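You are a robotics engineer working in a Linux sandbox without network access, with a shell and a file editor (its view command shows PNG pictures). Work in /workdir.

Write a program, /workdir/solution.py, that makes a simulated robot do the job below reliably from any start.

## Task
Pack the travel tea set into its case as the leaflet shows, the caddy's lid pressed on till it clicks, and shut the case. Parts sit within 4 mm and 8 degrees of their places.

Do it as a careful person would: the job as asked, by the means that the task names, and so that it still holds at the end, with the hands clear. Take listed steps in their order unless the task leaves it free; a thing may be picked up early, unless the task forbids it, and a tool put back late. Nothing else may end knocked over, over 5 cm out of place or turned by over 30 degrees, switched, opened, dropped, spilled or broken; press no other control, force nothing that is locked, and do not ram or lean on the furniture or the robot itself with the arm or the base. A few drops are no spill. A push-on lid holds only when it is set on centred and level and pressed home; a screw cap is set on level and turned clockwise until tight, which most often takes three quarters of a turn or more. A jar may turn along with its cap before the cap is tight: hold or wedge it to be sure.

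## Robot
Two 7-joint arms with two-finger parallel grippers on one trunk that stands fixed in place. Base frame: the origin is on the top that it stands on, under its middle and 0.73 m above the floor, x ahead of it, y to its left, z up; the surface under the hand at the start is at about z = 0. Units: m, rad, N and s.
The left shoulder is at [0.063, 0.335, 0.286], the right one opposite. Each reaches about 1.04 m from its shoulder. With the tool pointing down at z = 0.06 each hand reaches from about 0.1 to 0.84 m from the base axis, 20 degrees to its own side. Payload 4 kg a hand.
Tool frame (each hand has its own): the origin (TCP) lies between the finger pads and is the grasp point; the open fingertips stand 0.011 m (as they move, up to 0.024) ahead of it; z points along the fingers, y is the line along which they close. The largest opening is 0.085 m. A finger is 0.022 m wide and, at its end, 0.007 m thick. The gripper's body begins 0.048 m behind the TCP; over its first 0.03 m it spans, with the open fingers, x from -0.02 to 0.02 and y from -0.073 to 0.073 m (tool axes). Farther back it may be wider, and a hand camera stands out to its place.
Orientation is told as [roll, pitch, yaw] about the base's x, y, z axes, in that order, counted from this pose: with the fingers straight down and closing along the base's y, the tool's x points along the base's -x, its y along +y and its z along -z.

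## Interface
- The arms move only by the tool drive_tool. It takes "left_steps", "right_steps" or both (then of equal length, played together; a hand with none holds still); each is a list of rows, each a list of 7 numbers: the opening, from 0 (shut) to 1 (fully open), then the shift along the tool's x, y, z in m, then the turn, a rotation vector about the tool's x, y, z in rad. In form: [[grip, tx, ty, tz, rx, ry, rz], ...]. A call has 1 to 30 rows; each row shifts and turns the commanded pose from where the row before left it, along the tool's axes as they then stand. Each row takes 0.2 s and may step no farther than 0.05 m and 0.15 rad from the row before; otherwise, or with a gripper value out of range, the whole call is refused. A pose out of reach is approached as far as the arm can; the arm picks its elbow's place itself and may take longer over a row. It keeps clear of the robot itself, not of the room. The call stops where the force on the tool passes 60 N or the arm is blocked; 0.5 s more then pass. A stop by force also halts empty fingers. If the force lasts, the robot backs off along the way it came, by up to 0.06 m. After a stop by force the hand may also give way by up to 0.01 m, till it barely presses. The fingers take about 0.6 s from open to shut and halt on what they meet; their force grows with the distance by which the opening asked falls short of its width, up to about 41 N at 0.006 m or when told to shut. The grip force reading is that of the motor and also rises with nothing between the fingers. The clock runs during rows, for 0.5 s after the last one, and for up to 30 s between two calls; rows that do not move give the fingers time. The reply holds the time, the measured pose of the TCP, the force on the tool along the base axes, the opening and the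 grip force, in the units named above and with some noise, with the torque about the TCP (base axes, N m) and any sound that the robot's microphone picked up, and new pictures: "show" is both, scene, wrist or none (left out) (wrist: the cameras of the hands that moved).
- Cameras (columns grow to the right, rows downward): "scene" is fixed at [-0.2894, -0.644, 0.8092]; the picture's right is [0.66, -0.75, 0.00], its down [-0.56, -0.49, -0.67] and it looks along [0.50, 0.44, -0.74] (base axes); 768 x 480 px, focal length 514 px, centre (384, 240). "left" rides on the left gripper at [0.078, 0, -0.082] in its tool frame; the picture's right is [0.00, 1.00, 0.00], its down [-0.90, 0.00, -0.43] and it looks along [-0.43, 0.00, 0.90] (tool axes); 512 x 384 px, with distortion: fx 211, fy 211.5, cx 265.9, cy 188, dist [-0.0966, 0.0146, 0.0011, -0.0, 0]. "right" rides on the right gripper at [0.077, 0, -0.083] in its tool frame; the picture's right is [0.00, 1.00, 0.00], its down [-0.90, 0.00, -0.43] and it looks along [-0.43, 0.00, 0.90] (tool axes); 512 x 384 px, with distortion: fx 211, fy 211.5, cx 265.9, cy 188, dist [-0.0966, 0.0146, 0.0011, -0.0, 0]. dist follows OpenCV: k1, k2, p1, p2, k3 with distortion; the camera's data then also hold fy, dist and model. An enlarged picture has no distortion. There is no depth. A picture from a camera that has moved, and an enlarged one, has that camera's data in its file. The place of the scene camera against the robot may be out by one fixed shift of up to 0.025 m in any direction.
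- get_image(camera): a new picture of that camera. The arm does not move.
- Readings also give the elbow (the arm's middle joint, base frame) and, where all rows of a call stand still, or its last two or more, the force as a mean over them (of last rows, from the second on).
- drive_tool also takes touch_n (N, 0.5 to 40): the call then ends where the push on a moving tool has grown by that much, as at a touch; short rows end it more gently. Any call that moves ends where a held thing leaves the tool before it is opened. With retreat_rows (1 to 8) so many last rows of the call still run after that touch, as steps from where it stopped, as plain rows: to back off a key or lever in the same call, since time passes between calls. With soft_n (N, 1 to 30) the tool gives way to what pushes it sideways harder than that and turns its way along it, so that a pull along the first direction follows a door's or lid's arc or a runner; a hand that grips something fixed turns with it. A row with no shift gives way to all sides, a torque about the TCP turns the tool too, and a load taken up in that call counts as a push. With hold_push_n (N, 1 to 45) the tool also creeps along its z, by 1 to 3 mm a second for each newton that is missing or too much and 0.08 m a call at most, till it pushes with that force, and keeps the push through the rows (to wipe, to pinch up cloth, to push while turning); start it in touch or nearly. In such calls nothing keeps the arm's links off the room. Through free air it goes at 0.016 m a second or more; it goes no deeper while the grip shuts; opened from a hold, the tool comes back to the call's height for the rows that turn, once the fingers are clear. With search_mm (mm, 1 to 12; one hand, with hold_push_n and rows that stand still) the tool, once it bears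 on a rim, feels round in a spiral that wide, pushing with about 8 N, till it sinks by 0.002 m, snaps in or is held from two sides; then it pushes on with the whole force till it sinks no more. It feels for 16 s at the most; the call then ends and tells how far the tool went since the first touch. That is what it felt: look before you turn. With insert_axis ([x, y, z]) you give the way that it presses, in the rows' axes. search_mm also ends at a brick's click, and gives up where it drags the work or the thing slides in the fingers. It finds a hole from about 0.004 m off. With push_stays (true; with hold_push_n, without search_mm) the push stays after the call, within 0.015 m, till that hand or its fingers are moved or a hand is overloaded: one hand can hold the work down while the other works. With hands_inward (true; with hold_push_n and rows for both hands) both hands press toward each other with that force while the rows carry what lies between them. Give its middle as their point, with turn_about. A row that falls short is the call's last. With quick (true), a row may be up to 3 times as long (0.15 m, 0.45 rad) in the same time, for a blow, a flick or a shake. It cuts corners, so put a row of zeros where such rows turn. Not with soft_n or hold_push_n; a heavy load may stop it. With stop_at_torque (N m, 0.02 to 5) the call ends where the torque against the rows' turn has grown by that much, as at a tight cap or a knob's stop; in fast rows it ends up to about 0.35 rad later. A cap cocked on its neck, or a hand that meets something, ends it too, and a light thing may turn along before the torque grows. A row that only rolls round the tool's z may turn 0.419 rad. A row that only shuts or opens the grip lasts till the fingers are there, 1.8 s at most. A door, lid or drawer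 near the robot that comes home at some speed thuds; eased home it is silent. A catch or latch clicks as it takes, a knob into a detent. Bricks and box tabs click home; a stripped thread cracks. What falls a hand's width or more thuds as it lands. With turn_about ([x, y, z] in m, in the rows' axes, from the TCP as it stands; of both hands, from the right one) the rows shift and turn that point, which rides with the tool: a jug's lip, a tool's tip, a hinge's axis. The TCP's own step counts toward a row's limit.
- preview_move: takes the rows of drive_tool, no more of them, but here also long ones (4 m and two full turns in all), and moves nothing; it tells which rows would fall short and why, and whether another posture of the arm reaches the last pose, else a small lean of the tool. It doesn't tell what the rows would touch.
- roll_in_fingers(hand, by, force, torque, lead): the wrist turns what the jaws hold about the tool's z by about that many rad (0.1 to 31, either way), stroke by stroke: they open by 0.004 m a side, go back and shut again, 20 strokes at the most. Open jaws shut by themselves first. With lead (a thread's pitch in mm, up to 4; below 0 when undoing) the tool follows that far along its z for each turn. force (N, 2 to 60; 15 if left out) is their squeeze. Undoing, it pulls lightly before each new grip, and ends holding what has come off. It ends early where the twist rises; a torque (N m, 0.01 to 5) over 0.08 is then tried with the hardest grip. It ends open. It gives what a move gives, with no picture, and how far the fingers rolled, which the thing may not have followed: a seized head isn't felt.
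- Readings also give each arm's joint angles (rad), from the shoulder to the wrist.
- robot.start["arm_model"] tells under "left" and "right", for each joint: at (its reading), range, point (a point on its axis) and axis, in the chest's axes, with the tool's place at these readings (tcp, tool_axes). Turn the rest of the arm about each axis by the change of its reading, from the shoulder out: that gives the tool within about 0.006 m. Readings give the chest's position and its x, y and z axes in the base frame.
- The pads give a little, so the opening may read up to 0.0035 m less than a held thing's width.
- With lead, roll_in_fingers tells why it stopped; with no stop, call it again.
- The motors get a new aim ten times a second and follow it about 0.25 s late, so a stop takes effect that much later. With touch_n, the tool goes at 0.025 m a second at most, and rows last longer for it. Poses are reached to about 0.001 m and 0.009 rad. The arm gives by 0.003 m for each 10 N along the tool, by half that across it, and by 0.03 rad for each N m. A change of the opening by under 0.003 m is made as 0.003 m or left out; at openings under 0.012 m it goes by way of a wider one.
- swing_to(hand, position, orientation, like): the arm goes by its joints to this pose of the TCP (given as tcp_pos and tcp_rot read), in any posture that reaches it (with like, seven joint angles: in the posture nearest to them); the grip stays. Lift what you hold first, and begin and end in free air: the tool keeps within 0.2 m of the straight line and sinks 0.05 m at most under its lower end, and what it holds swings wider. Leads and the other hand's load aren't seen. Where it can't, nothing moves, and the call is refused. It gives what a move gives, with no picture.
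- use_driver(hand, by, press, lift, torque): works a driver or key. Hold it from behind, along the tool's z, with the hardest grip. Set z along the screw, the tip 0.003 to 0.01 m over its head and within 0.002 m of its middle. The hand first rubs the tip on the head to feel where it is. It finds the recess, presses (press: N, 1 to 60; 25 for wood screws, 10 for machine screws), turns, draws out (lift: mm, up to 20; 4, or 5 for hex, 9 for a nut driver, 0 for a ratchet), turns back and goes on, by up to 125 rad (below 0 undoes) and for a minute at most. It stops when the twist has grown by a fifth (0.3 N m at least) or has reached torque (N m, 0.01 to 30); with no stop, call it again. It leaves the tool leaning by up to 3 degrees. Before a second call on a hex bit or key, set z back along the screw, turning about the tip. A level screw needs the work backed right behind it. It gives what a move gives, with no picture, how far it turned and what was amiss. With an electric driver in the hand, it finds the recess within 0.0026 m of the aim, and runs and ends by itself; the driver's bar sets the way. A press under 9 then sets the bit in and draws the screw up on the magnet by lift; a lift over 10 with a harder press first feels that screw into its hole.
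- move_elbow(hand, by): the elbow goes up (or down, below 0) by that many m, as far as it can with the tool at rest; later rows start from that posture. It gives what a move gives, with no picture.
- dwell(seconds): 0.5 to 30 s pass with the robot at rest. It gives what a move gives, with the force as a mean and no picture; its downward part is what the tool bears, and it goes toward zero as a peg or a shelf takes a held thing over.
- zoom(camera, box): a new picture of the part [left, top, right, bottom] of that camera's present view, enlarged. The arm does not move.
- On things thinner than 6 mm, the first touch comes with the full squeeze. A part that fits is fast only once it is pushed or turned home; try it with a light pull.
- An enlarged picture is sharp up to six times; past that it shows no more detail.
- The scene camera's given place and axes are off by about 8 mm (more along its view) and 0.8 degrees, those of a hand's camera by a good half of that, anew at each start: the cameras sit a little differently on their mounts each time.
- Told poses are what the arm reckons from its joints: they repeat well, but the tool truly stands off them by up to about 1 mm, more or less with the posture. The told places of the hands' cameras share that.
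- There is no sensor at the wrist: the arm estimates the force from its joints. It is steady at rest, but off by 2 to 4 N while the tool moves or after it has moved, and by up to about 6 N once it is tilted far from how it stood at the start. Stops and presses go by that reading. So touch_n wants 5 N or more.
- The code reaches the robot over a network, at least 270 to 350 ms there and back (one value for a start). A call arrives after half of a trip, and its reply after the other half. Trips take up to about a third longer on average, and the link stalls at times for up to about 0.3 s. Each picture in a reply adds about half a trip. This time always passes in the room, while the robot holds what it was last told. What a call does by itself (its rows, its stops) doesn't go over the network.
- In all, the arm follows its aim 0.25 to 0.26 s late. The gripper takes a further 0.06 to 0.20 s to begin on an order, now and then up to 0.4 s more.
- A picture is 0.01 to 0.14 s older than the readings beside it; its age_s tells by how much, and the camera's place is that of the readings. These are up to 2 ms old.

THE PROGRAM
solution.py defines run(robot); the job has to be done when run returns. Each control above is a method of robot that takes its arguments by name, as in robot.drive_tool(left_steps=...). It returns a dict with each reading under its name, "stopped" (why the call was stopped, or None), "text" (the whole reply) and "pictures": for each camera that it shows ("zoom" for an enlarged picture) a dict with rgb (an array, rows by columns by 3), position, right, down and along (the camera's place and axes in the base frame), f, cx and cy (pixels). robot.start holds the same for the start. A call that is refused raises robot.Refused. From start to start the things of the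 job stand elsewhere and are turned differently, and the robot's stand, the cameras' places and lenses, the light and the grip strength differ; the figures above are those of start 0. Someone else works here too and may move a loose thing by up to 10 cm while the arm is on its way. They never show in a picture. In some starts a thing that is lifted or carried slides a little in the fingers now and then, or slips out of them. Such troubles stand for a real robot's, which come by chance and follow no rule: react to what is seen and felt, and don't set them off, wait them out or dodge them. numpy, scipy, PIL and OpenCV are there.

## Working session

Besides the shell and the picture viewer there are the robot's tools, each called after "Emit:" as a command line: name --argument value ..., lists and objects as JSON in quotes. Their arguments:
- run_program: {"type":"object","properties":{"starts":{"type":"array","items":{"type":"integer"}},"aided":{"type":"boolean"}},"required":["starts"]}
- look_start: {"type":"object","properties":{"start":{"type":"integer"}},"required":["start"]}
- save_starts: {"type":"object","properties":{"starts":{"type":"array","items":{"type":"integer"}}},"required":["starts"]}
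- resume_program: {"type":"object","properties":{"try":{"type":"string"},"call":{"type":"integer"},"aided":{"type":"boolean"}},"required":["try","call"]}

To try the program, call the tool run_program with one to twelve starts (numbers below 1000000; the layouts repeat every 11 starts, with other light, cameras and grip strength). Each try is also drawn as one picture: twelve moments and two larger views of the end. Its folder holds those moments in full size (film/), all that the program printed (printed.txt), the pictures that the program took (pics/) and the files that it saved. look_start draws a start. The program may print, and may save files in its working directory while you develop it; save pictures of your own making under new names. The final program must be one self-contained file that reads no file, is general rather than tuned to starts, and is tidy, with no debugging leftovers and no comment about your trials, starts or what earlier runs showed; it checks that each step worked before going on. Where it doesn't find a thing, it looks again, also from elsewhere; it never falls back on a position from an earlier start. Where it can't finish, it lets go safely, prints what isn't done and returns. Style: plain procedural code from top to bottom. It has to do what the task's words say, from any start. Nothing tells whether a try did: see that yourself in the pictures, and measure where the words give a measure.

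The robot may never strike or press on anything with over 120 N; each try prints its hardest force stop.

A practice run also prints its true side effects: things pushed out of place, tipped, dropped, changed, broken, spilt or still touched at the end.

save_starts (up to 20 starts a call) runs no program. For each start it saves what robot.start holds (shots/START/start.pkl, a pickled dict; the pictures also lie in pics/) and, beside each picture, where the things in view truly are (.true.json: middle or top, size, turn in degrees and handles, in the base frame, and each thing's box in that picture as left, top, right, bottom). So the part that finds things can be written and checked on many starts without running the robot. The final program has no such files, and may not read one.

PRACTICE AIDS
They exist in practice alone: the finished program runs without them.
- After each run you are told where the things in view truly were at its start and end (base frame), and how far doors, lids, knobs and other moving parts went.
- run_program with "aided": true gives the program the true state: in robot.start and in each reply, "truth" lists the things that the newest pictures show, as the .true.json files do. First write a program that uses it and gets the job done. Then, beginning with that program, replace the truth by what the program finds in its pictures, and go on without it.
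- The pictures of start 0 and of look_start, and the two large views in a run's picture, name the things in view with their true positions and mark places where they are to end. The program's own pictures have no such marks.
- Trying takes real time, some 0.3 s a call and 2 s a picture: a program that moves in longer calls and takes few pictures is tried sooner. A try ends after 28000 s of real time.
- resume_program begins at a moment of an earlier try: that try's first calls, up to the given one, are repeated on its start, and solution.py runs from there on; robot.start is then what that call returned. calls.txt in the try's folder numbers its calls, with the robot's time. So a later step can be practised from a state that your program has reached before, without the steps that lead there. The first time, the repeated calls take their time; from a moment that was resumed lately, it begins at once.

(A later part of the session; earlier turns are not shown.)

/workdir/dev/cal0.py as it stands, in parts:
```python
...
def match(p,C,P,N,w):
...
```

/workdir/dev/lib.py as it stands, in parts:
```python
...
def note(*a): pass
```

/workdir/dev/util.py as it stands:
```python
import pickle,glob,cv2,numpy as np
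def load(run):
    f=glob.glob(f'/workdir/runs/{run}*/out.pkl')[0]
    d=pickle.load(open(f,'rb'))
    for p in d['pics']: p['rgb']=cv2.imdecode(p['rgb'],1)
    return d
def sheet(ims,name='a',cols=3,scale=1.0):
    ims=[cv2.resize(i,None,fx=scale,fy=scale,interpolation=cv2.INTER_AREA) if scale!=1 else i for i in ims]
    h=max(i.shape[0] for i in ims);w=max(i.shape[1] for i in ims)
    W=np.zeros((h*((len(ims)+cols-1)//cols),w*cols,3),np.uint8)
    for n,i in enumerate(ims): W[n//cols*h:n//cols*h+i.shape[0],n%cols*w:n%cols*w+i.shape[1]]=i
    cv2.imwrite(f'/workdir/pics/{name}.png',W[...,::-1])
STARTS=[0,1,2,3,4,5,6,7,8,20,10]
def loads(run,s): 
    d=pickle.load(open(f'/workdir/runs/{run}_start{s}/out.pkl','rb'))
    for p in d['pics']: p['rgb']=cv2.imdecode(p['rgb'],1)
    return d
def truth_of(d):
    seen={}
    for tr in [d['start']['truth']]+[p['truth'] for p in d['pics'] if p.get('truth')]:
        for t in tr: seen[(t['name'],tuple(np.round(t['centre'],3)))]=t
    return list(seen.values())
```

```bash
cd /workdir/dev; cat src/70_survey.py src/85_shut.py
```

```text
# ---------------------------------------------------------------- looking about

CELLS = np.transpose(every(np.arange(40., 720, 40), np.arange(-880., 900, 40), [30.]))


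def viewpoints(hand, target, nearest, farthest, count=1500):
    """Tool poses, well clear of everything, from which the hand's camera has the target before it."""
    dice = state['dice']
    turns = (about(Z, dice.uniform(-np.pi, np.pi, count)) @ about(X, dice.uniform(-0.4, 0.4, count))
             @ about(Y, dice.uniform(-0.6, 0.6, count)) @ FINGERS_DOWN)
    rays = unit(np.c_[dice.uniform(-0.4, 0.4, count), dice.uniform(-0.5, -0.1, count), np.ones(count)])
    spots = eye_at(hand, turns) @ pose(rays * dice.uniform(nearest, farthest, (count, 1)))
    tools = pose(target - origin(spots)) @ turns
    gaps, slack = room(hand, tools, tool_balls(), solids_for(hand) + [block(pose(), 2000, 2000, 0, 70)])
    return tools[(gaps > 28) & (slack > 0.25)]


def in_view(hand, tools, points, solids):
    """For each tool pose, which of the points the camera sees well, clear of the fingers."""
    eyes = eye_at(hand, tools)
    x, y, z = np.moveaxis(placed(inv(eyes), points), -1, 0)
    seen = (np.abs(x) < 0.85 * z) & (y > -0.8 * z) & (y < 0.08 * z)
    for k, eye in enumerate(eyes):
        seen[k, seen[k]] = in_sight(origin(eye), points[seen[k]], solids)
    return seen


def detour(hand, tools):
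    """How far the arm's joints have to turn to reach each tool pose."""
    return np.abs(posture(hand, tools)[0] - posture(hand, state['aim'][hand])[0]).max(-1) + 3 * (hand != state['hand'])


def calibrate(hand):
    """Measures how the hand's camera sits on its mount, from views of the case from several sides."""
    take_hand(hand)
    case, solids, pictures = state['case'], scenery('case'), []
    spreads = np.array([10, 10, 0.05, 3.5, 3.5, 7, 0.006, 0.006, 0.006])

    def case_at(numbers):
        return case @ pose((*numbers[:2], 0), numbers[2] * Z)

    def place(numbers, picture):
        return inv(picture['eye'] @ pose(numbers[3:6], numbers[6:])) @ case_at(numbers)

    points = look_of('case')[0][::20, 0]
    tools = np.vstack([viewpoints(hand, origin(case), *span)[:100] for span in ((210, 330), (330, 620))])
    seen = in_view(hand, tools, placed(case, points), solids)
    tools, seen = tools[seen.mean(1) > 0.7], seen[seen.mean(1) > 0.7]
    rays = np.array([unit(placed(place(numbers, dict(eye=tools @ state['mount'][hand])), points))
                     for numbers in np.vstack([np.diag(spreads), np.zeros(9)])])
    slopes = (rays[:9] - rays[9]) * seen[..., None] / 0.003
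    gains, known = np.einsum('itpc,jtpc->tij', slopes, slopes), np.eye(9)
    untried, numbers, scores = np.ones(len(tools), bool), np.zeros(9), []
    while untried.any() and len(pictures) < 5:
        best = np.argmax(np.where(untried, np.linalg.slogdet(known + gains)[1] - 0.1 * detour(hand, tools), -np.inf))
        untried[best] = False
        if travel(tools[best]):
            pictures.append(look(around('case', case, 15)))
            known = known + gains[best]
            widths = (18, 10, 4, 1.5) if len(pictures) < 3 else (10, 4, 1, 1)
            numbers, score, _ = adjust('case', pictures, place, spreads, solids, widths, numbers)
            scores.append(score)
    score = np.median(scores) if scores else 0
    print('CAL', hand, len(pictures), np.round(numbers * np.array([1,1,1e3,1,1,1,1e3,1e3,1e3]), 1), round(score, 2))
    if score < 0.55:
        state['astray'] = True
        raise RuntimeError('the case is not where it was')
    state['lens'][hand], state['case'] = pose(numbers[3:6], numbers[6:]), case_at(numbers)
    state['calibrated'].add(hand)
    if state['leaflet'] is not None:
        state['leaflet'] = levelled(fit_landmark('leaflet', state['sighting']['leaflet'], state['leaflet'])[0])


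def case_views(*spans):
    """Tool poses of the working hand with a view into the case from these spans of distance, best first."""
    hand, case = state['hand'], state['case']
    tools = np.vstack([viewpoints(hand, origin(case), *span)[:40] for span in spans])
    seen = in_view(hand, tools, placed(case, look_of('case')[0][::20, 0]), scenery('case'))
    return tools[np.argsort(0.05 * detour(hand, tools) + apart(tools, case)[0] / 1000 - seen.mean(1))]


def overviews():
    """Hands and tool poses for wide pictures of the table, first of where the case was."""
    hands = [state['hand']] + ([] if state['load'] else [other_hand(state['hand'])])
    views = [] if state['case'] is None else [(hands[0], T) for T in case_views((420, 620))[:12:4]]
    for places, hand in product(([(-0.3, 310)], [(-0.8, 330), (-0.3, 450), (0.4, 330), (-0.3, 220), (-0.8, 200)]), hands):
        views += [(hand, high_pose(hand, SIDE[hand] * heading, radius) @ about(Y, 0.3)) for heading, radius in places]
    return views


def wide_look():
    """A picture of all that the working hand's camera sees; the first one tells how it shows grey."""
    picture = look(placed(eye_at(state['hand'], aim()), np.array([(-400., -340, 400), (400, 100, 400)])))
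    tint = tints(picture['rgb'])[picture['rgb'][..., 1] > 40]
    state['white'].setdefault(state['hand'], np.median(tint[norm(tint, axis=1) < 0.3], axis=0))
    return picture


def fit_landmark(kind, picture, T):
    solids = held_solids() + (lid_solids(T) if kind == 'case' else [])
    return fit(kind, [picture], T, (8, 8, 3, 0.01, 0.01, 0.04), solids, (14, 7, 3, 2))


def locate(kind, picture):
    """The pose of the case or of the leaflet, if the picture and a closer one show it."""
    for _, _, T in [match for match in sweep(picture, [kind], CELLS, 2.4) if match[0] > 0.38][:2]:
        close = look(around(kind, T, 25))
        T, score, shown = fit_landmark(kind, close, T)
        note('locate', kind, [close], T, pose(), score, shown)
        if score > 0.6 and shown > 0.6 and colour_score(kind, close, colour_maps(close), T) > (0.55 if kind == 'case' else 0.7):
            state['sighting'][kind] = close
            return levelled(T)
    return None


def find_landmarks():
    """Finds the case and the leaflet from above."""
    shell = 'case' if state['lid'] > 0.2 else 'lid'
    found = {shell: None, 'leaflet': state['leaflet']}
    travel(shift(Z, max(250 - aim()[2, 3], 0)) @ aim())
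    for hand, T in overviews():
        wanted = [kind for kind in found if found[kind] is None]
        if wanted or hand not in state['white']:
            take_hand(hand)
            if travel(T):
                picture = wide_look()
                found.update({kind: locate(kind, picture) for kind in wanted})
    if found[shell] is None:
        raise RuntimeError('the case is not to be seen')
    reversed_ = shell == 'lid' and apart(found[shell], state['case'])[1] > np.pi / 2
    shift_case(found[shell] @ about(Z, np.pi * reversed_))
    state.update(leaflet=found['leaflet'], astray=False)


def shift_case(case):
    """Takes a new pose for the case; what is packed moves along."""
    for part in state['packed'].values():
        part['pose'] = case @ inv(state['case']) @ part['pose']
    state['case'] = case


def missing():
    """The kinds of which a part has yet to be found."""
    known = [part['kind'] for part in state['parts'] + [state['load']] if part]
    return [kind for kind in KINDS if known.count(kind) < [step[0] for step in STEPS].count(kind)]


def best_view(worth, solids):
    """Takes a hand to where it sees the most of the cells' worth; returns which cells it sees there."""
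    cells = np.flatnonzero(worth > 0.03 * worth.max())
    nearby = np.exp(-(norm(CELLS[cells, None] - CELLS[cells], axis=-1) / 120) ** 2)
    peak = np.argmax(nearby @ worth[cells] * worth[cells] ** 0.5)
    spots, views = CELLS[cells] * [1, 1, 0] + np.outer(ground(CELLS[cells]) + 11, Z), []
    for hand in SIDE:
        tools = viewpoints(hand, CELLS[cells[peak]], 330, 500)[:50]
        seen = in_view(hand, tools, spots, solids)
        steep = unit(origin(eye_at(hand, tools))[:, None] - CELLS[cells])[..., 2]
        seen &= steep > 0.7
        gains = (seen * steep ** 2) @ worth[cells] / (1 + 0.15 * detour(hand, tools))
        views += [(gain, hand, tool, cells[its]) for gain, tool, its in zip(gains, tools, seen) if its[peak]]
    for _, hand, tool, seen in sorted(views, key=lambda view: -view[0])[:5]:
        take_hand(hand)
        if travel(tool):
            return seen, cells[peak]
    return cells[:0], cells[peak]


def note_plain(picture, cells):
    """Keeps the cells round which the picture shows nothing but table, or nothing but board."""
    maps = colour_maps(picture)
    for colour, height in (('grey', 0), ('wood', BOARD_TOP)):
        spots = CELLS[cells] * [1, 1, 0] + height * Z
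        points = placed(inv(camera(picture)), spots[:, None] + np.vstack([18 * circle(8), 36 * circle(24)]))
        plain = colour_at(picture, maps, list(COLOURS).index(colour), points).min(1) > 0.4
        state['plain'].update(zip(cells[plain], spots[plain]))


def is_new(kind, T, fallen):
    """Whether a part at T would be neither a known part nor an empty pocket that looks like it."""
    centre, spot = centre_of(kind, T), origin(inv(state['case']) @ T)
    solids = [solid for part in state['parts'] for solid in part_solids(part['kind'], part['pose'])
              if not (fallen and centre[2] > centre_of(part['kind'], part['pose'])[2] + 6)]
    return (clearance(centre[None], 0., solids + lid_solids(state['case']) + stand_solids()) > 6
            and not any(kind == like and norm(spot - rim) < 6 for like, rim in LOOKALIKES))


def among(cells, T):
    return norm((CELLS[cells] - origin(T))[:, :2], axis=1).min() < 35


def inspect(picture, cells, fallen):
    """Takes a close look at each spot of the picture where a missing part seems to stand, and keeps what it finds.
    One that has fallen may also have gone into its seat, or have knocked others from where they were."""
    if fallen:
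        state['parts'] = [part for part in state['parts'] if part['packed'] or not among(cells, part['pose'])
                          or measure(part, [picture], (4, 4, 1, 0.03, 0.03, 0.1))]
    matches, tried = sweep(without_known(picture) if fallen else picture, missing(), CELLS[cells], 1., fallen), []
    seats = [(1, kind, T) for kind in missing() for T in seats_for(kind) if fallen and among(cells, T)]
    for score, kind, T in [match for match in matches if match[0] > 0.55] + seats + matches:
        spot = centre_of(kind, T)
        if score < 0.36 or len(tried) == 8:
            break
        if (kind not in missing() or any(norm((spot - other)[:2]) < 28 for other in tried) or not is_new(kind, T, fallen)
                or not fallen and gap(spot[None] * [1, 1, 0], case_solids()[0])[0] < 14
                or not in_sight(origin(camera(picture)), spot[None], lid_solids(state['case']) + leaflet_solids())[0]):
            continue
        tried.append(spot)
        close = look(spot + 62 * circle(8))
        for rating, kind, T in recognise(close, missing() if fallen else list(KINDS), spot, fallen)[:1]:
            note('found?', kind, [close], T, pose(), rating, score)
            if rating > (0.55 if fallen else 0.6) and kind in missing() and is_new(kind, T, fallen):
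                state['parts'].append(dict(kind=kind, pose=T, packed=False, fallen=fallen))


def search():
    """Looks for the missing parts from place after place, first where one was last, else near the known things."""
    (last, fallen), unseen = state['missed'], np.ones(len(CELLS))
    for _ in range(16):
        if not missing():
            state['stood'] += [origin(part['pose']) for part in state['parts']]
            return
        known = np.array([origin(T) for T in [state['case']] + [part['pose'] for part in state['parts']]])
        hope = np.exp(-norm(CELLS[:, None] - known, axis=-1).min(1) / 170)
        if last is not None:
            hope = 0.02 * hope + np.exp(-(norm((CELLS - last)[:, :2], axis=1) / 110) ** 2)
        hope *= clearance(CELLS[:, None] + (50 if fallen else -15) * Z, 0., scenery()) > 10
        seen, peak = best_view(hope * unseen, scenery(*state['parts']) if fallen else scenery())
        print('VIEW', state['hand'], origin(aim()).round(), CELLS[peak], len(seen), missing())
        rays = placed(inv(eye_at(state['hand'], aim())), CELLS[seen])
        flat = rays[:, :2] / rays[:, 2:]
        tiles = (np.abs(flat[:, None] - flat) * rays[:, None, 2:] < [150, 105]).all(-1)
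        least = 0.25 * (tiles @ (hope * unseen)[seen]).max(initial=0)
        while missing() and len(seen) and (tiles @ (hope * unseen)[seen]).max() > least:
            cells = seen[tiles[np.argmax(tiles @ (hope * unseen)[seen])]]
            picture = look(np.vstack(CELLS[cells, None] + 55 * circle(4)))
            note_plain(picture, cells)
            inspect(picture, cells, fallen)
            unseen[cells] *= 0.04
        unseen[norm(CELLS - CELLS[peak], axis=1) < 60] *= 1 if len(seen) else 0.04
    state['missed'] = (last, True)
    raise RuntimeError('not found: ' + ', '.join(missing()))


# ---------------------------------------------------------------- shutting the case

def view_case():
    """Takes the working hand to where it has a good view of the case."""
    if not any(travel(T) for T in case_views((230, 330), (330, 550))[:6]):
        raise RuntimeError('there is no view of the case')


def measure_lid(angles):
    """Finds the lid's angle, near one of those given, in a new picture."""
    picture = look(np.vstack([around('lid', lid_frame(state['case'], angle), 15) for angle in angles]))

    def tried(angle):
        def place(numbers, _):
            case = state['case'] @ pose((*numbers[1:3], 0), numbers[3] * Z)
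            return inv(camera(picture)) @ lid_frame(case, angle + numbers[0])

        solids = scenery('lid') + [block(lid_frame(state['case'], angle), 120, 67, 42, 72)]
        numbers, score, shown = adjust('lid', [picture], place, (0.03, 3, 3, 0.01), solids, (10, 5, 2, 1.5))
        note('lid', 'lid', [picture], camera(picture) @ place(numbers, 0), lid_frame(state['case'], angle), score, shown)
        return score * min(shown / 0.6, 1), angle + numbers[0]

    score, angle = max(map(tried, angles))
    if score < 0.55:
        state['astray'] = True
        raise RuntimeError("the case's lid is not where it was")
    state['lid'] = max(angle, 0)


def lead_lid(tools):
    """Pinches the tab from where the hand stands backed off, and leads the lid down; if it is blocked, up again."""
    path = between(tools, 5., 0.05)
    glide(backed_off(tools[0], 25))
    done = not glide(tools[0], 4., touch_n=8) and abs(set_grip(0) - 32) < 4
    if done and drive(path[1:], touch_n=25):
        reached = np.argmin(apart(path, aim())[0])
        done = reached > len(path) - 4
        if not done:
            drive(path[reached::-1], touch_n=25)
    print('SWUNG', done, reading('wrist_force'), reading('opening'), state['sounds'].split())
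    set_grip(44)
    glide(backed_off(aim(), 25), 5.)
    glide(shift(Z, 20) @ backed_off(aim(), 45))
    if not done:
        raise RuntimeError('the lid could not be led down by its tab')


def lower_lid():
    """Looks the packed parts over once more and lowers the case's lid onto its catch."""
    ways = lid_swings()
    if ways:
        take_hand(ways[0][1])
    view_case()
    measure_case([])
    for number in set(state['packed']) - {step[3] for step in STEPS}:
        check_seated(number)
    set_grip(44)
    for cost, hand, tools, last in [way for way in lid_swings() if way[1] == state['hand']][:6]:
        if travel(backed_off(tools[0])):
            print('SWING', hand, round(cost, 1), np.degrees(last))
            measure_lid([state['lid']])
            state['sounds'] = ''
            lead_lid(tools)
            state['lid'] = LID_ON_CATCH
            return
    raise RuntimeError("there is no way to the lid's tab")


def latch_lid():
    """Presses the lowered lid home and looks whether it stays so."""
    view_case()
    measure_lid([LID_ON_CATCH / 2, LID_OPEN])
    print('LID', np.degrees(state['lid']))
    if state['lid'] > 0.1:
        raise RuntimeError('the lid is not down')
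    if not clicked():
        press(origin(lid_frame(state['case'], state['lid']) @ pose((0, -66, LID_TOP))))
        view_case()
        measure_lid([LID_ON_CATCH / 2])
        print('LID', np.degrees(state['lid']))
    state['shut'] = state['lid'] < (1 if clicked() else 0.3) * LID_ON_CATCH
    if not state['shut']:
        state['sounds'] = ''
        raise RuntimeError("the lid's catch has not taken")


# ---------------------------------------------------------------- the job

def next_move():
    """Does whatever is due next: finding things, a step of the leaflet, or shutting the case."""
    due = [number for number in range(len(STEPS)) if number not in state['packed']]
    lid_step = [step[0] for step in STEPS].index('caddy lid')
    if state['unrested']:
        rise_to_rest()
    elif state['cramped']:
        unwind()
    elif state['astray']:
        find_landmarks()
    elif len(state['calibrated']) < len(SIDE):
        calibrate(other_hand(state['hand']) if state['hand'] in state['calibrated'] else state['hand'])
    elif state['load']:
        deliver(due[0])
    elif missing():
        search()
    elif lid_step not in due and not state['packed'][lid_step].get('pressed'):
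        press_caddy_lid(lid_step)
    elif due:
        fetch(due[0])
    elif state['lid'] > 0.2:
        lower_lid()
    else:
        latch_lid()


def withdraw():
    """Puts down what is still held and takes the working arm out of the way."""
    if state['load']:
        try:
            set_aside(len(state['packed']))
        except Exception as hitch:
            print('HITCH #%d' % _calls[0], hitch)
    if state['load']:
        set_down(shift(Z, -aim()[2, 3]) @ aim())
    park()


def run(robot):
    begin(robot)
    work(robot)


def work(robot):
    done, patience = 0, PATIENCE
    while not state['shut'] and patience > 0:
        try:
            next_move()
            patience -= 1
        except Exception as hitch:
            print('HITCH #%d' % _calls[0], hitch if isinstance(hitch, RuntimeError) else __import__('traceback').format_exc())
            state['hitches'], patience = state['hitches'] + 1, patience - 4
        if len(state['packed']) > done:
            done, state['hitches'], patience = len(state['packed']), 0, PATIENCE
    try:
        withdraw()
    except Exception as hitch:
        print('The arm could not withdraw:', hitch)
    if not state['shut']:
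        left = [STEPS[number][0] for number in range(len(STEPS)) if number not in state['packed']]
        print('Not done:', ', '.join([f'pack the {kind}' for kind in left] + ['shut the case']))
```

```bash
cd /workdir/dev; cat src/80_pack.py; cat dev_log.py dev_run2.py tinv.py
```

```text
# ---------------------------------------------------------------- packing

def forget(part):
    """Strikes a part off the known ones; if it is missed, it is looked for near where it was."""
    state['parts'] = [other for other in state['parts'] if other is not part]
    state['missed'] = (origin(part['pose']), part['fallen'])


def measure(part, pictures, spreads, widths=(7, 3, 1)):
    """Refines a standing part's pose. Returns False, leaving it as it was, if the pictures don't show it there."""
    kind, T = part['kind'], part['pose']
    T, score, shown = fit(kind, pictures, T, spreads, scenery(part) + held_solids(), widths, T @ middle_of(kind))
    note('measure', kind, pictures, T, part['pose'], score, shown)
    if score > 0.5:
        part['pose'] = T
    return score > 0.5


def measure_case(pictures):
    """Refines the case's pose as the working hand sees it."""
    pictures = pictures + [look(around('case', state['case'], 10))]
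    case, score, shown = fit('case', pictures, levelled(state['case']), (4, 4, 1, 0.003, 0.003, 0.02),
                             scenery('case') + held_solids())
    note('case', 'case', pictures, case, state['case'], score, shown)
    if score < (0.5 if apart(case, state['case'])[0] < 2.5 else 0.62):
        state['astray'] = True
        raise RuntimeError('the case is not where it was')
    shift_case(case)


def measure_load(picture):
    """Refines how the held part sits between the fingers. Returns False if the picture doesn't tell."""
    load, tool = state['load'], tool_pose()
    kind = load['kind']
    pads = tool @ shift(Z, fingertip(width_of(load)) - 6)

    def tried(T):
        return fit(kind, [picture], T, (3, 0.5, 3, 0.03, 0.1, 0.06), [], (7, 3, 1, 1), pads)

    T, score, shown = tried(tool @ load['pose'])
    slides = pose(np.transpose(every((-7, 0, 7), [0], (-4, 5)))[:, None], np.outer((-0.6, -0.3, 0, 0.3, 0.6), Y))
    starts = pads @ slides.reshape(-1, 4, 4) @ inv(pads) @ tool @ load['pose']
    T, score, shown = max([(T, score + 0.04, shown)] + [tried(start) for start in starts], key=lambda result: result[1])
    if KINDS[kind]['same'] == 1:
        T, score, shown = tried(turn_spout(kind, picture, T, [], 45))
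    note('load', kind, [picture], T, tool @ load['pose'], score, shown)
    if score > 0.45:
        load['pose'] = inv(tool) @ T
    return score > 0.45


def seat_of(number):
    """Where the step's part is to stand, and how far it goes in below the rim."""
    _, spot, rim, host = STEPS[number]
    seat = state['case'] @ pose(spot)
    if host is not None:
        seat = pose((origin(state['packed'][host]['pose']) - origin(seat)) * [1, 1, 0]) @ seat
    return seat, rim - spot[2]


def nearest_turn(kind, T, like):
    """T, turned in a way that leaves the part the same, as near as may be to the other pose."""
    if KINDS[kind]['same'] == 0:
        return T @ about(Z, yaw_of(inv(T) @ like))
    turns = T @ same_turns(kind)
    return turns[np.argmin(apart(turns, like)[1])]


def true_seat(number, part):
    """The step's seat in the case, turned as much like the part as its shape allows."""
    return nearest_turn(part['kind'], state['case'] @ pose(STEPS[number][1]), part['pose'])


def is_seated(number, part):
    """Whether the part stands in the step's seat. The caddy's lid may ride high until it has been
    pressed; a scoop with one end on the foam shows that by its slope better than by its height."""
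    kind = part['kind']
    off = inv(true_seat(number, part) @ middle_of(kind)) @ part['pose'] @ middle_of(kind)
    shifts, turns = (3.5, 0.12) if kind != 'scoop' else ((3.5, 3.5, 7), (0.2, 0.055, 0.12))
    if norm(origin(off)) < 30: print('SEATED', kind, np.round(origin(off), 1), np.round(np.degrees(turn_of(off)), 1))
    leeway = 2.5 if kind == 'caddy lid' and not part.get('pressed') else 1
    return max(norm(origin(off) / shifts), norm(turn_of(off) / turns)) < leeway


def look_again(part):
    """Measures a loose part anew from close by. Returns whether it stands much as it was thought to."""
    kind, before = part['kind'], part['pose']
    picture = look(around(kind, before, 22))
    rating, _, T = recognise(picture, [kind], centre_of(kind, before), part['fallen'], part)[0]
    note('again', kind, [picture], nearest_turn(kind, T, before), before, rating, 1)
    if rating < 0.45:
        forget(part)
        raise RuntimeError(f'the {kind} is not where it was')
    part['pose'] = nearest_turn(kind, T, before)
    distance, angle = apart(part['pose'], before)
    return distance < 8 and angle < 0.12


def grasp(part, hold):
    """Takes the part from where the hand stands backed off from it, and lifts it."""
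    kind, tool, width = part['kind'], part['pose'] @ hold, width_of(part)
    glide(backed_off(tool, 35))
    met = glide(tool, 5., touch_n=10)
    if (met or not measure(part, [look(around(kind, part['pose'], 10))], (1.5, 1.5, 1.5, 0.03, 0.03, 0.03), (3, 1))
            or not (0.65 * width if part['fallen'] else width - 4) < set_grip(0) < width + 4):
        set_grip(width + WIDE)
        glide(backed_off(tool), 5.)
        forget(part)
        raise RuntimeError(f'the {kind} could not be gripped')
    forget(part)
    seen, spot = inv(tool_pose()) @ part['pose'], origin(part['pose'])
    state['load'] = {'kind': kind, 'pose': shift(Y, -(seen @ hold)[1, 3]) @ seen, 'by edge': by_edge(part)}
    in_case = ground(spot[None])[0] > BOARD_TOP
    if not in_case and upset_of(part['pose']) < 0.03:
        state['plain'][tuple(spot)] = spot
    clear = shift(Z, 4 + 30 * in_case) @ tool
    glide(clear, 4.)
    travel(lifted(clear))


def fetch(number):
    """Picks up a part for this step by the hold that best suits its seat, else by one that serves to set it aside.
    After hitches the choice is shuffled somewhat, so that what failed isn't simply done again."""
    kind, (seat, depth) = STEPS[number][0], seat_of(number)
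    loose = [part for part in state['parts'] if part['kind'] == kind and not part['packed']]
    loose = [part for part in loose if part['fallen']] or loose
    if is_seated(number, loose[0]):
        loose[0]['packed'], state['packed'][number] = True, loose[0]
        view_case()
        return check_seated(number)
    ways = [(*way, part) for part in loose for way in best_holds(part, seat, depth)]
    if not any(way[0] < 14 for way in ways):
        ways += [(cost + 12, *way, part) for part in loose for cost, *way in best_holds(part, None, 0)]
    ways.sort(key=lambda way: way[0] + state['dice'].uniform(0, 8) * max(state['hitches'] - 1, 0))
    for cost, hand, hold, part in ways[:12]:
        take_hand(hand)
        set_grip(width_of(part) + WIDE)
        print('FETCH', kind, hand, round(cost, 1), round(np.degrees(tilt_of(part['pose'] @ hold))), round(np.degrees(upset_of(hold @ FINGERS_DOWN))))
        if travel(backed_off(part['pose'] @ hold)):
            if (look_again(part) and not is_seated(number, part)
                    and np.isfinite(pick_cost(hand, part, (part['pose'] @ hold)[None])[0])):
                grasp(part, hold)
            return
    forget(loose[0])
    raise RuntimeError(f'there is no way to take the {kind}')


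def hover(seats, depth):
    """Carries the held part to above the best of these seats; returns that seat's number, or None."""
    load, hand = state['load'], state['hand']
    tools = seats @ inv(load['pose'])
    costs = seat_cost(hand, load, tools, depth)[0] + 0.2 * detour(hand, tools)
    for best in np.argsort(costs)[:4]:
        if np.isfinite(costs[best]) and travel(shift(Z, depth + 16) @ tools[best]):
            return best
    return None


def let_go():
    """Opens the fingers, backs off, and returns the part as it was left."""
    load, tool = state['load'], aim()
    place = tool_pose() @ load['pose']
    part = dict(kind=load['kind'], pose=place, packed=False, fallen=upset_of(place) > 0.3)
    state['parts'].append(part)
    state['load'] = None
    set_grip(width_of(load) + LOOSE)
    glide(backed_off(tool, 20), 5.)
    glide(backed_off(tool))
    return part


def steady(place):
    """Brings the held part down to the place in short steps. Returns the shift that makes up for the arm's mean error."""
    load, errors = state['load'], []
    for height in (9, 6, 3, 0):
        step = shift(Z, height) @ place
        glide(step @ inv(load['pose']), 5.)
        errors.append(origin(tool_pose() @ load['pose']) - origin(step))
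    return pose(-np.mean(errors, axis=0))


def way_in(seat, depth, drop):
    """The held part's poses from over its seat down to where it is let go. A snug one dips one side
    in, draws that side against the rim and then levels out."""
    load, hand = state['load'], state['hand']
    if load['kind'] not in SNUG:
        return shift(Z, np.array([depth + 2.5, drop + 0.5])) @ seat
    (reach, over), ways = SNUG[load['kind']], []
    heights = np.maximum(depth + np.array([5, 0.6, 0.2, -3.3, -5.5, -depth]), drop + 0.5)
    for side in (1, -1):
        axis = side * unit((seat @ inv(load['pose']))[:3, 1] * [1, 1, 0])
        places = pose(np.outer(heights, Z) + over * np.outer([1.4, 1.4, -1, -0.8, 0, 0], np.cross(axis, Z)) + origin(seat),
                      np.outer([1, 1, 1, 0.5, 0, 0], axis) * 3.1 / reach) @ pose(turn=turn_of(seat))
        balls = gripper_balls(width_of(load))
        cost = strain(*room(hand, places[:3] @ inv(load['pose']), balls[balls[:, 2] < -10], solids_for(hand)), 1.5).max()
        ways.append((cost, places))
    cost, places = min(ways, key=lambda way: way[0])
    return places if np.isfinite(cost) else shift(Z, heights) @ seat


def lower(seat, depth):
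    """Lowers the held part into its seat. Returns False, with the part lifted again, if it catches."""
    load = state['load']
    tool = seat @ inv(load['pose'])
    drop = seat_cost(state['hand'], load, tool[None], depth)[1][0]
    if drop > 10:
        return False
    state['sounds'] = ''
    places = way_in(seat, depth, drop)
    tools = steady(shift(Z, seat[2, 3] + depth + 5 - places[0, 2, 3]) @ places[0]) @ places @ inv(load['pose'])
    glide(tools[0])
    path = between(tools, *((1., 0.012) if load['kind'] in SNUG else (2.5, 0.012)))
    for _ in range(3):
        met = drive(path[np.argmin(apart(path, aim())[0]):][1 - len(path):], touch_n=12)
        height = (tool_pose() @ load['pose'])[2, 3] - seat[2, 3]
        print('LOWER #%d' % _calls[0], load['kind'], 'drop', drop, 'left', round(height - drop, 1), bool(met), np.round(origin(tool_pose()) - origin(tool), 1), reading('wrist_force'))
        if height < (max(drop + 1.4, 2.5) if load['kind'] == 'scoop' else drop + 3.5):
            return True
        if height > depth - 1.5 or not met:
            break
        glide(shift(Z, 2) @ aim())
    glide(shift(Z, depth + 16 - height) @ aim(), 5.)
    glide(shift(Z, depth + 16) @ tool)
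    return False


def clicked():
    return 'snap' in state['sounds'] or 'click' in state['sounds']


def press(spot):
    """Presses down on the spot with shut fingertips, ever harder, till something clicks home."""
    hand, balls = state['hand'], gripper_balls(0)
    yaw, lean = every(np.radians(np.arange(0, 360, 15)), np.radians(np.arange(-32, 33, 8)))
    tips = np.c_[-9 * np.sign(lean), 0 * lean, fingertip(0) + 0 * lean]
    tools = pose(spot) @ about(Z, yaw) @ about(Y, lean) @ FINGERS_DOWN @ pose(-tips)
    above = shift(Z, 22) @ tools
    costs = strain(*room(hand, shift(Z, 9) @ tools, balls[balls[:, 2] < -10], solids_for(hand)), 10)
    costs += strain(*room(hand, above, balls, solids_for(hand)), 8) + 10 * np.abs(lean) + 0.2 * detour(hand, above)
    set_grip(0)
    for best in np.argsort(costs)[:4]:
        if np.isfinite(costs[best]) and travel(above[best]):
            rest = reading('wrist_force')[2]
            glide(shift(Z, -10) @ tools[best], 2., touch_n=6)
            for _ in range(20):
                print('PRESS', np.round(origin(tool_pose()) - origin(tools[best]), 1), reading('wrist_force'), state['sounds'])
                if clicked() or reading('wrist_force')[2] - rest > 53 or glide(shift(Z, -1.5) @ aim(), 1.):
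                    break
            glide(shift(Z, 25) @ above[best], 6.)
            return
    raise RuntimeError('there is no way to press from above')


def unpack(number):
    """Counts a step as still to do, and its part as lying loose."""
    state['packed'].pop(number).update(packed=False, fallen=True)


def check_seated(number):
    """Makes sure from a picture that the step's part stands in its seat."""
    part = state['packed'][number]
    kind, part['pose'] = part['kind'], true_seat(number, part)
    picture = look(around(kind, part['pose'], 30))
    seen = measure(part, [picture], (1.5, 1.5, 2, 0.03, 0.03, 0.05))
    part['pose'] = turn_spout(kind, picture, part['pose'], scenery(part))
    if not (seen and is_seated(number, part)):
        unpack(number)
        if not seen:
            forget(part)
        raise RuntimeError(f'the {kind} does not seem to sit in its place')


def deliver(number):
    """Puts the held part into its seat; one that can't get there as it is held is set aside."""
    load, host = state['load'], state['packed'].get(STEPS[number][3])
    kind, (seat, depth) = load['kind'], seat_of(number)
    for _ in range(4):
        best = hover(seat @ same_turns(kind), depth)
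        if best is None:
            break
        turn = same_turns(kind)[best]
        close = look(np.vstack([around(kind, T, 12) for T in (seat @ turn, tool_pose() @ load['pose'])]))
        if not measure_load(close):
            break
        measure_case([close])
        if host:
            host['pose'] = true_seat(STEPS[number][3], host)
            measure(host, [close], (0.8, 0.8, 0.1, 0.003, 0.003, 0.04), (3, 1, 1))
        seat = seat_of(number)[0]
        change = apart(aim() @ load['pose'], shift(Z, depth + 16) @ seat @ turn)
        if np.dot(change, (1 / 8, 1 / 0.12)) < 1 and lower(seat @ turn, depth):
            state['packed'][number] = let_go()
            state['packed'][number].update(pose=seat @ turn, packed=True)
            return check_seated(number)
    set_aside(number)


def free_spots(near):
    """Plain spots between the known things, well apart, the roomy ones near that point first."""
    things = [shoulder(hand) for hand in SIDE] + [origin(state['case'])] + state['stood']
    hull = cv2.convexHull(np.float32([thing[:2] for thing in things]))
    spots = np.array([spot for spot in state['plain'].values()
                      if cv2.pointPolygonTest(hull, spot[:2].tolist(), True) > -10]).reshape(-1, 3)
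    gaps, chosen = clearance((spots + 22 * Z)[:, None], 0., scenery(), 60.), []
    for k in np.argsort(norm(spots - near, axis=1) - 15 * gaps):
        if gaps[k] > 30 and all(norm(spots[k] - other) > 70 for other in chosen):
            chosen.append(spots[k])
    return chosen


def resting_poses(tilt):
    """Poses over the origin at which the held part would rest at that tilt with the jaws level, by headings."""
    kind, jaws = state['load']['kind'], state['load']['pose'][1]
    tilts, headings = every([tilt, -tilt] if 0 < tilt < np.pi else [tilt], np.arange(24) * np.pi / 12)
    return resting(kind, about(Z, headings) @ about(Y, tilts) @ about(Z, np.arctan2(jaws[0], jaws[1])))


def resting_places(tilt, seat, depth):
    """Free places for the held part at that tilt, first those from which it is best taken to the seat."""
    load, poses, found = state['load'], resting_poses(tilt), []
    groups = np.arange(len(poses)).reshape(-1, 4 if tilt or KINDS[load['kind']]['same'] else 24)
    for spot in free_spots(origin(tool_pose() + seat) / 2):
        places = pose(spot) @ poses
        costs = seat_cost(state['hand'], load, places @ inv(load['pose']), 8)[0]
        gaps = [clearance(part_balls(load['kind'], place)[:, :3], 0., scenery()) for place in places]
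        costs += strain(np.array(gaps) - 5, 1, 3)
        for k in [group[np.argmin(costs[group])] for group in groups if np.isfinite(costs[group]).any()]:
            ways = best_holds(dict(kind=load['kind'], pose=places[k]), seat, depth)
            found.append((costs[k] + (ways[0][0] if ways else 1000), places[k]))
        if len(found) >= 24 or any(cost < 8 + 3 * tilt for cost, _ in found):
            break
    return sorted(found, key=lambda way: way[0])


def set_down(tool):
    """Lowers the hand to where the held part rests, or till it touches, and lets go."""
    glide(tool, 3., touch_n=7)
    let_go()


def set_aside(number):
    """Leaves the held part, as nearly upright as its hold allows, where it can be taken by a better hold."""
    load, (seat, depth) = state['load'], seat_of(number)
    measure_load(look(around(load['kind'], tool_pose() @ load['pose'], 15)))
    for tilt in np.radians(KINDS[load['kind']]['rests']):
        for cost, place in resting_places(tilt, seat, depth)[:5]:
            if hover(place[None], 8) is not None:
                print('ASIDE', round(cost, 1), origin(place), np.degrees(tilt), np.degrees(tilt_of(aim())))
                measure_load(look(around(load['kind'], tool_pose() @ load['pose'], 15)))
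                place = nearest_turn(load['kind'], place, tool_pose() @ load['pose'])
                return set_down(place @ inv(load['pose']))
    raise RuntimeError(f"there is no free place for the {load['kind']}")


def press_caddy_lid(number):
    """Presses the caddy's lid on till it clicks; a cocked one is pressed on its high side."""
    lid = state['packed'][number]
    for _ in range(3):
        if not clicked():
            top = lid['pose'] @ shift(Z, 16)
            downhill = top[:3, 2] * [1, 1, 0]
            press(origin(top) - 12 * unit(downhill) * (norm(downhill) > 0.07))
            check_seated(number)
    lid['pressed'] = True
    if not is_seated(number, lid):
        unpack(number)
        raise RuntimeError("the caddy's lid does not go home")
    if not clicked():
        print("The caddy's lid looks home after the hardest press, but no click was heard.")


# ---- dev
_print=print
def print(*a):
    with open('log.txt','a') as f: _print(*a,file=f)
    if str(a[0]).startswith(('done','HITCH','Not','The')): _print(*a)
import pickle, json, time as _time
np.set_printoptions(precision=2, suppress=True, linewidth=200)
NAMES={'little clay pot':('pot',23.5),'infuser basket':('infuser',16),'clay pot lid':('pot lid',12.2),'glass tea pitcher':('pitcher',31),'small tea caddy':('caddy',28),'caddy lid':('caddy lid',8),'small clay cup':('cup',16),'bamboo tea scoop':('scoop',7.5)}
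state['log']=[]; _notes=[]; _calls=[0]
_call=call; _snaps={}
def snapshot():
    s={k:v for k,v in state.items() if k not in('robot','now','log','wide','sighting')};s['sighting']={}
    s['wide']={h:{k:v for k,v in p.items() if k!='rgb'} for h,p in state['wide'].items()}
    return pickle.dumps(s)
def restore(robot,blob,n):
    import base64
    state.update(pickle.loads(base64.b64decode(blob)),robot=robot,now=robot.start); _calls[0]=n
def call(control, **arguments):
    _snaps[_calls[0]]=snapshot()
    r=_call(control, **arguments); _calls[0]+=1
    with open('texts.txt','a') as f: f.write(f'#{_calls[0]} {control} '+json.dumps({k:(len(v) if k.endswith('steps') else v) for k,v in arguments.items()})+'\n'+'\n'.join(t for t in r['text'].split('\n') if not t.startswith(('truth','chest',other_hand(state['hand'])+'_')))+'\n')
    return r
_look=look
def look(points):
    p=_look(points); p['tool']=tool_pose(); p['opening']=1000*reading('opening'); p['truth']=state['now'].get('truth'); p['call']=_calls[0]; _pics.append(p); p['id']=len(_pics)-1
    return p
_pics=[]
def note(what,kind,pictures,T,before,score,shown):
    d=inv(before)@T
    print('  ',what,kind,'#%d'%_calls[0],'pic',[p['id'] for p in pictures],origin(d).round(1),np.degrees(turn_of(d)).round(1),'score %.2f shown %.2f'%(score,shown))
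    _notes.append(dict(what=what,kind=kind,pics=[p['id'] for p in pictures],T=T,before=before,score=score,state=snapshot()))
def dump():
    pickle.dump(dict(notes=_notes,snaps=_snaps,pics=[dict(p,rgb=cv2.imencode('.png',p['rgb'].astype(np.uint8))[1]) for p in _pics]),open('out.pkl','wb'))
def load_truth(tr):
    bs=[t for t in tr if 'board' in t['name']]
    boards=[pose(np.array(t['centre'])*1e3,Z*np.radians(t.get('yaw',0))) for t in bs]
    state['parts']=[]
    for t in tr:
        c=np.array(t['centre'])*1e3;yaw=np.radians(t.get('yaw',0))
        if t['name']=='travel tea case': state['case']=pose(c*[1,1,0],Z*yaw)
        elif 'leaflet' in t['name']: state['leaflet']=pose(c*[1,1,0],Z*yaw)@shift(Y,-96.5)
        elif t['name'] in NAMES:
            k,h=NAMES[t['name']];i=np.argmin([norm(origin(b)-c) for b in boards]);b=boards[i]
            l=origin(inv(b)@pose(c));a=np.argmax(np.abs(l[:2])-np.array(bs[i]['size'][:2])*500);out=b[:3,a]*np.sign(l[a])
            state['parts'].append(dict(kind=k,pose=pose(c,np.cross(Z,out)*np.radians(t.get('tilt',0)))@about(Z,yaw)@shift(Z,-h),packed=False))
    x,y=every(np.arange(120,480,20.),np.arange(-640,340,20.));P=np.c_[x,y,0*x]
    g=np.min([gap(P+4*Z,block(b,t['size'][0]*500,t['size'][1]*500,-500,500)) for b,t in zip(boards,bs)],0)
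    P[:,2]=8*(g<0);state['plain']=list(P[np.abs(g)>35])
_run=run
def run(robot):
    try: _run(robot)
    finally:
        dump(); print('done',len(state['packed']),state.get('clicked'),state.get('shut'),'t',state['now']['time_s'],'calls',_calls[0],'pics',len(_pics))
# dry planner on invented layouts
from lib import *
_calls=[0]
tool_pose=aim
def invent(seed):
    r=np.random.default_rng(seed);bx=r.choice([233,283,333]);by=r.choice([110,160,210,260])
    boards=[np.array([bx,by,0.]),np.array([bx,by-610,0.])]
    state.update(parts=[],packed={},load=None,hand='left',lid=LID_OPEN,aim={h:rest_pose(h) for h in SIDE},case=None,hitches=0,dice=r,stood=[],plain={})
    state['leaflet']=pose((bx+r.uniform(155,190),by+r.uniform(-70,70),0),-np.pi/2*Z+r.normal(0,.04)*Z)
    while True:
        usual=r.random()<0.5
        c=np.array([bx+r.uniform(-50,20),by-330+r.uniform(-50,50),0]) if usual else np.array([r.uniform(200,500),by-305+r.uniform(-150,150),0])
        yaw=r.choice([-90,180,0,90])+r.uniform(-20,20) if usual else r.uniform(-180,180)
        C=pose(c,np.radians(yaw)*Z);pts=placed(C,np.transpose(every(np.linspace(-130,130,9),np.linspace(-77,77,6),[4])))
        lid=placed(lid_frame(C,LID_OPEN),np.transpose(every(np.linspace(-130,130,9),np.linspace(-77,77,6),[30,82])))
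        bs=[block(pose(b),115,105,0,8) for b in boards]
        if clearance(pts,0.,bs)>3 and clearance(np.vstack([pts,lid]),0.,stand_solids()+leaflet_solids())>25 and np.vstack([pts,lid])[:,0].max()<bx+380: break
    state['case']=C
    for kind,b in zip(['pot','infuser','pot lid','cup','cup','pitcher','caddy','caddy lid','cup','cup','scoop'],[0]*5+[1]*6):
        for i in range(9999):
            s=boards[b]+r.uniform(-1,1,3)*[130,145,0];s[2]=8*(abs(s[0]-bx)<115 and abs(s[1]-boards[b][1])<105)
            T=pose(s,r.uniform(0,7)*Z)
            if clearance(part_balls(kind,T)[:,:3],0.,scenery())>20: break
        state['parts'].append(dict(kind=kind,pose=T,packed=False,fallen=False))
    state['stood']=[origin(p['pose']) for p in state['parts']]
    P=CELLS*[1,1,0];g=np.min([gap(P+4*Z,block(pose(b),115,105,-500,500)) for b in boards],0);P[:,2]=8*(g<0)
    state['plain']=dict(enumerate(P[np.abs(g)>36]))
    return c[:2].round(),round(yaw),bx,by
def dry():
    out=[]
    for n,(kind,spot,rim,host) in enumerate(STEPS):
        seat,depth=seat_of(n);loose=[p for p in state['parts'] if p['kind']==kind and not p['packed']]
        for relay in range(3):
            ways=[(*w,p) for p in loose for w in best_holds(p,seat,depth)[:1]]
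            if not any(w[0]<14 for w in ways): ways+=[(w[0]+12,w[1],w[2],p,'aside') for p in loose for w in best_holds(p,None,0)[:1]]
            if not ways: out.append(f'{kind}:NOPICK');p=loose[0];break
            c,h,G,p,*aside=min(ways,key=lambda w:w[0]);state['hand']=h
            state['parts']=[q for q in state['parts'] if q is not p];state['load']=dict(kind=kind,pose=inv(G));state['aim'][h]=lifted(p['pose']@G)
            tools=seat@same_turns(kind)@G;sc=seat_cost(h,state['load'],tools,depth)[0]
            balls=np.vstack([gripper_balls(KINDS[kind]['width']),part_balls(kind,inv(G))])
            done=any(np.isfinite(sc[i]) and route(h,aim(),shift(Z,depth+16)@tools[i],balls,solids_for(h)) is not None for i in np.argsort(sc)[:3])
            pl=[] if done else resting_places(0,seat,depth)
            state['load']=None;state['parts'].append(p);state['aim']={k:rest_pose(k) for k in SIDE}
            if done: break
            if not pl: out.append(f'{kind}:NOPLACE');break
            p['pose']=pl[0][1];out.append(f'{kind}:relay')
        else: out.append(f'{kind}:LOOP')
        p.update(pose=seat,packed=True);state['packed'][n]=p
    w=lid_swings();out.append('LID:NONE' if not w else 'lid %d'%np.degrees(w[0][3]))
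    return out
if __name__=='__main__':
  for seed in range(int(sys.argv[1]),int(sys.argv[2])):
    info=invent(seed);o=dry();print(seed,*info,' '.join(o),flush=True)
```

```bash
cd /workdir/dev; cat ed.py lib.py | head -70; cp -r src src_028pre; cat > /tmp/e.py <<'E'
import sys; sys.path.insert(0,'/workdir/dev')
from ed import *
import re,glob
for f in sorted(glob.glob('src/*.py')):
    out=[]
    for l in open(f).read().split('\n'):
        s=l.strip()
        if not s.endswith('# dev') and (s.startswith('note(') or re.match(r"(if .*: )?print\('(OFF|REFUSED|SWUNG|UNWIND|CAL|VIEW|SEATED|FETCH|LOWER|PRESS|ASIDE|SWING|LID)",s)):
            l+='  # dev'
        out.append(l)
    open(f,'w').write('\n'.join(out))
E
python /tmp/e.py; grep -n "# dev" src/*.py | cut -c1-110; awk 'length>120 && !/# dev/ {print FILENAME": "FNR": "length}' src/*.py
```

```text
def sub(f,a,b):
    f='/workdir/dev/src/'+f if not f.startswith('/') else f
    s=open(f).read(); assert s.count(a)==1,(f,a,s.count(a)); open(f,'w').write(s.replace(a,b))
def cut(f,a,b,new):
    f='/workdir/dev/src/'+f if not f.startswith('/') else f
    s=open(f).read(); assert s.count(a)==1,(f,a,s.count(a)); i=s.index(a); j=s.index(b,i+1) if b else len(s); open(f,'w').write(s[:i]+new+s[j:])
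import glob,json,time,sys,pickle
exec(compile(''.join(open(f).read() for f in sorted(glob.glob('/workdir/dev/src/*.py'))),'/tmp/all.py','exec'))
open('/tmp/all.py','w').write(''.join(open(f).read() for f in sorted(glob.glob('/workdir/dev/src/*.py'))))
from util import load,loads,sheet,truth_of,STARTS
np.set_printoptions(precision=2,suppress=True,linewidth=200)
NAMES={'little clay pot':('pot',23.5),'infuser basket':('infuser',16),'clay pot lid':('pot lid',12.2),'glass tea pitcher':('pitcher',31),'small tea caddy':('caddy',28),'caddy lid':('caddy lid',8),'small clay cup':('cup',16),'bamboo tea scoop':('scoop',7.5)}
MID={k:h for k,h in NAMES.values()}
def conv(p):
    eye=np.eye(4);eye[:3,:3]=np.c_[p['right'],p['down'],p['along']];eye[:3,3]=np.array(p['position'])*1e3
    u,_,v=np.linalg.svd(eye[:3,:3]);eye[:3,:3]=u@v
    T=p['tool'].copy();T[:3,3]*=1e3
    return dict(eye=eye,hand=p['hand'],f=p['f'],centre=np.array([p['cx'],p['cy']]),rgb=p['rgb'].astype(np.float32),fingers=finger_solids(T,p['opening']*1e3),tag=p['tag'],tool=T,truth=p.get('truth'))
def load_truth(tr):
    bs=[t for t in tr if 'board' in t['name']]
    boards=[pose(np.array(t['centre'])*1e3,Z*np.radians(t.get('yaw',0))) for t in bs]
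    state.update(parts=[],packed={},load=None,hand='left',lid=LID_OPEN,aim={h:rest_pose(h) for h in SIDE},leaflet=None)
    for t in tr:
        c=np.array(t['centre'])*1e3;yaw=np.radians(t.get('yaw',0))
        if t['name']=='travel tea case': state['case']=pose(c*[1,1,0],Z*yaw)
        elif 'leaflet' in t['name']: state['leaflet']=pose(c*[1,1,0],Z*yaw)@shift(Y,-96.5)
        elif t['name'] in NAMES:
            k,h=NAMES[t['name']];i=np.argmin([norm(origin(b)-c) for b in boards]);b=boards[i]
            l=origin(inv(b)@pose(c));a=np.argmax(np.abs(l[:2])-np.array(bs[i]['size'][:2])*500);out=b[:3,a]*np.sign(l[a])
            state['parts'].append(dict(kind=k,pose=pose(c,np.cross(Z,out)*np.radians(t.get('tilt',0)))@about(Z,yaw)@shift(Z,-h),packed=False,truth=t))
def draw(kind,p,T,solids=[],s=1,im=None,crop=False):
    if im is None: im=cv2.resize((255*(p['rgb']/255)**0.7).astype(np.uint8),None,fx=s,fy=s,interpolation=cv2.INTER_CUBIC)
    C=inv(camera(p))@T;e,_=shown_edges(kind,p,C,solids)
    if len(e)<3: return im
    a,o,st,px=edge_peaks(p,moved(C,e),1);w,_=agreement(o,st,0.2+0.4*px)
    U=(pixels(p,placed(C,e[:,0]))+0.5)*s-0.5
    for u,ww in zip(U,w): cv2.circle(im,tuple((u*16).astype(int)),14,(0,255,0) if ww>0.5 else (255,0,0),-1,cv2.LINE_AA,4)
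    if crop:
        c=(U.min(0)+U.max(0))/2;r=(U.max(0)-U.min(0)).max()*0.58
        im=cv2.warpAffine(im,np.array([[crop/2/r,0,crop/2-c[0]*crop/2/r],[0,crop/2/r,crop/2-c[1]*crop/2/r]]),(crop,crop),flags=cv2.INTER_CUBIC)
    return im
def setup(s,run='008'):
    d=loads(run,s);load_truth(truth_of(d));lens,res=pickle.load(open('/workdir/dev/lens.pkl','rb'))[s]
    state['lens']=lens;state['case']=res['right'];return d
def part_pics(d,part):
    t=part['truth'];o=[]
    for p in d['pics']:
        if p['tag'].startswith('part '+t['name']):
            c=conv(p);u=pixels(c,placed(inv(camera(c)),np.array([t['centre']])*1e3))[0]
            if norm(u-[256,192])<70: o.append(c)
    return o
def rec(run,s):
    d=pickle.load(open(f'/workdir/runs/{run}_start{s}/out.pkl','rb'))
    for p in d['pics']: p['rgb']=cv2.imdecode(p['rgb'],1).astype(np.float32);p['fingers']=finger_solids(p['tool'],p['opening'])
    return d
def at(d,call): state.update(pickle.loads(d['snaps'][call]))
def plainim(p): return (255*(p['rgb']/255)**0.7).astype(np.uint8)
def label(im,t): cv2.putText(im,str(t),(4,16),0,0.55,(255,255,0),1,cv2.LINE_AA); return im
def show_notes(d,sel,cols=3,s=1,name='a'):
    ims=[]
    for n in d['notes']:
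        if sel(n):
            state.update(pickle.loads(n['state']))
            for i in n['pics']: ims.append(label(draw(n['kind'],d['pics'][i],n['T'],[],s),f"{i} {n['what']} {n['kind']} {n['score']:.2f}"))
    sheet(ims,name,cols)
def note(*a): pass
src/60_robot.py:75:        print('OFF', distance, angle, reading('joint angles'))  # dev
src/60_robot.py:89:        print('REFUSED', e)  # dev
src/60_robot.py:92:    print('SWUNG TO', apart(tool_pose(), T), reading('joint angles'), posture(hand, T)[0]) 
src/60_robot.py:107:        print('UNWIND #%d' % _calls[0], round(wound, 2), round(sway), reading('joint angle
src/70_survey.py:64:    print('CAL', hand, len(pictures), np.round(numbers * np.array([1,1,1e3,1,1,1,1e3,1e3,1
src/70_survey.py:109:        note('locate', kind, [close], T, pose(), score, shown)  # dev
src/70_survey.py:210:            note('found?', kind, [close], T, pose(), rating, score)  # dev
src/70_survey.py:228:        print('VIEW', state['hand'], origin(aim()).round(), CELLS[peak], len(seen), missi
src/80_pack.py:13:    note('measure', kind, pictures, T, part['pose'], score, shown)  # dev
src/80_pack.py:24:    note('case', 'case', pictures, case, state['case'], score, shown)  # dev
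src/80_pack.py:46:    note('load', kind, [picture], T, tool @ load['pose'], score, shown)  # dev
src/80_pack.py:80:    if norm(origin(off)) < 30: print('SEATED', kind, np.round(origin(off), 1), np.round(np.d
src/80_pack.py:90:    note('again', kind, [picture], nearest_turn(kind, T, before), before, rating, 1)  # dev
src/80_pack.py:138:        print('FETCH', kind, hand, round(cost, 1), round(np.degrees(tilt_of(part['pose'] @ 
src/80_pack.py:216:        print('LOWER #%d' % _calls[0], load['kind'], 'drop', drop, 'left', round(height - d
src/80_pack.py:246:                print('PRESS', np.round(origin(tool_pose()) - origin(tools[best]), 1), read
src/80_pack.py:348:                print('ASIDE', round(cost, 1), origin(place), np.degrees(tilt), np.degrees(
src/85_shut.py:20:        note('lid', 'lid', [picture], camera(picture) @ place(numbers, 0), lid_frame(state['
src/85_shut.py:40:    print('SWUNG', done, reading('wrist_force'), reading('opening'), state['sounds'].split()
src/85_shut.py:60:            print('SWING', hand, round(cost, 1), np.degrees(last))  # dev
src/85_shut.py:73:    print('LID', np.degrees(state['lid']))  # dev
src/85_shut.py:80:        print('LID', np.degrees(state['lid']))  # dev
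src/10_basics.py: 45: 121
src/20_room.py: 144: 141
src/20_room.py: 150: 123
src/20_room.py: 169: 122
src/30_plan.py: 240: 123
src/40_shapes.py: 9: 124
src/40_shapes.py: 16: 127
src/40_shapes.py: 150: 124
src/40_shapes.py: 163: 121
src/40_shapes.py: 180: 122
src/40_shapes.py: 187: 127
src/40_shapes.py: 189: 132
src/50_vision.py: 76: 121
src/55_detect.py: 137: 134
src/60_robot.py: 83: 123
src/60_robot.py: 179: 122
src/60_robot.py: 197: 122
src/70_survey.py: 86: 122
src/70_survey.py: 110: 128
src/70_survey.py: 203: 121
src/80_pack.py: 173: 122
src/80_pack.py: 192: 123
src/80_pack.py: 195: 121
src/85_shut.py: 139: 126
```

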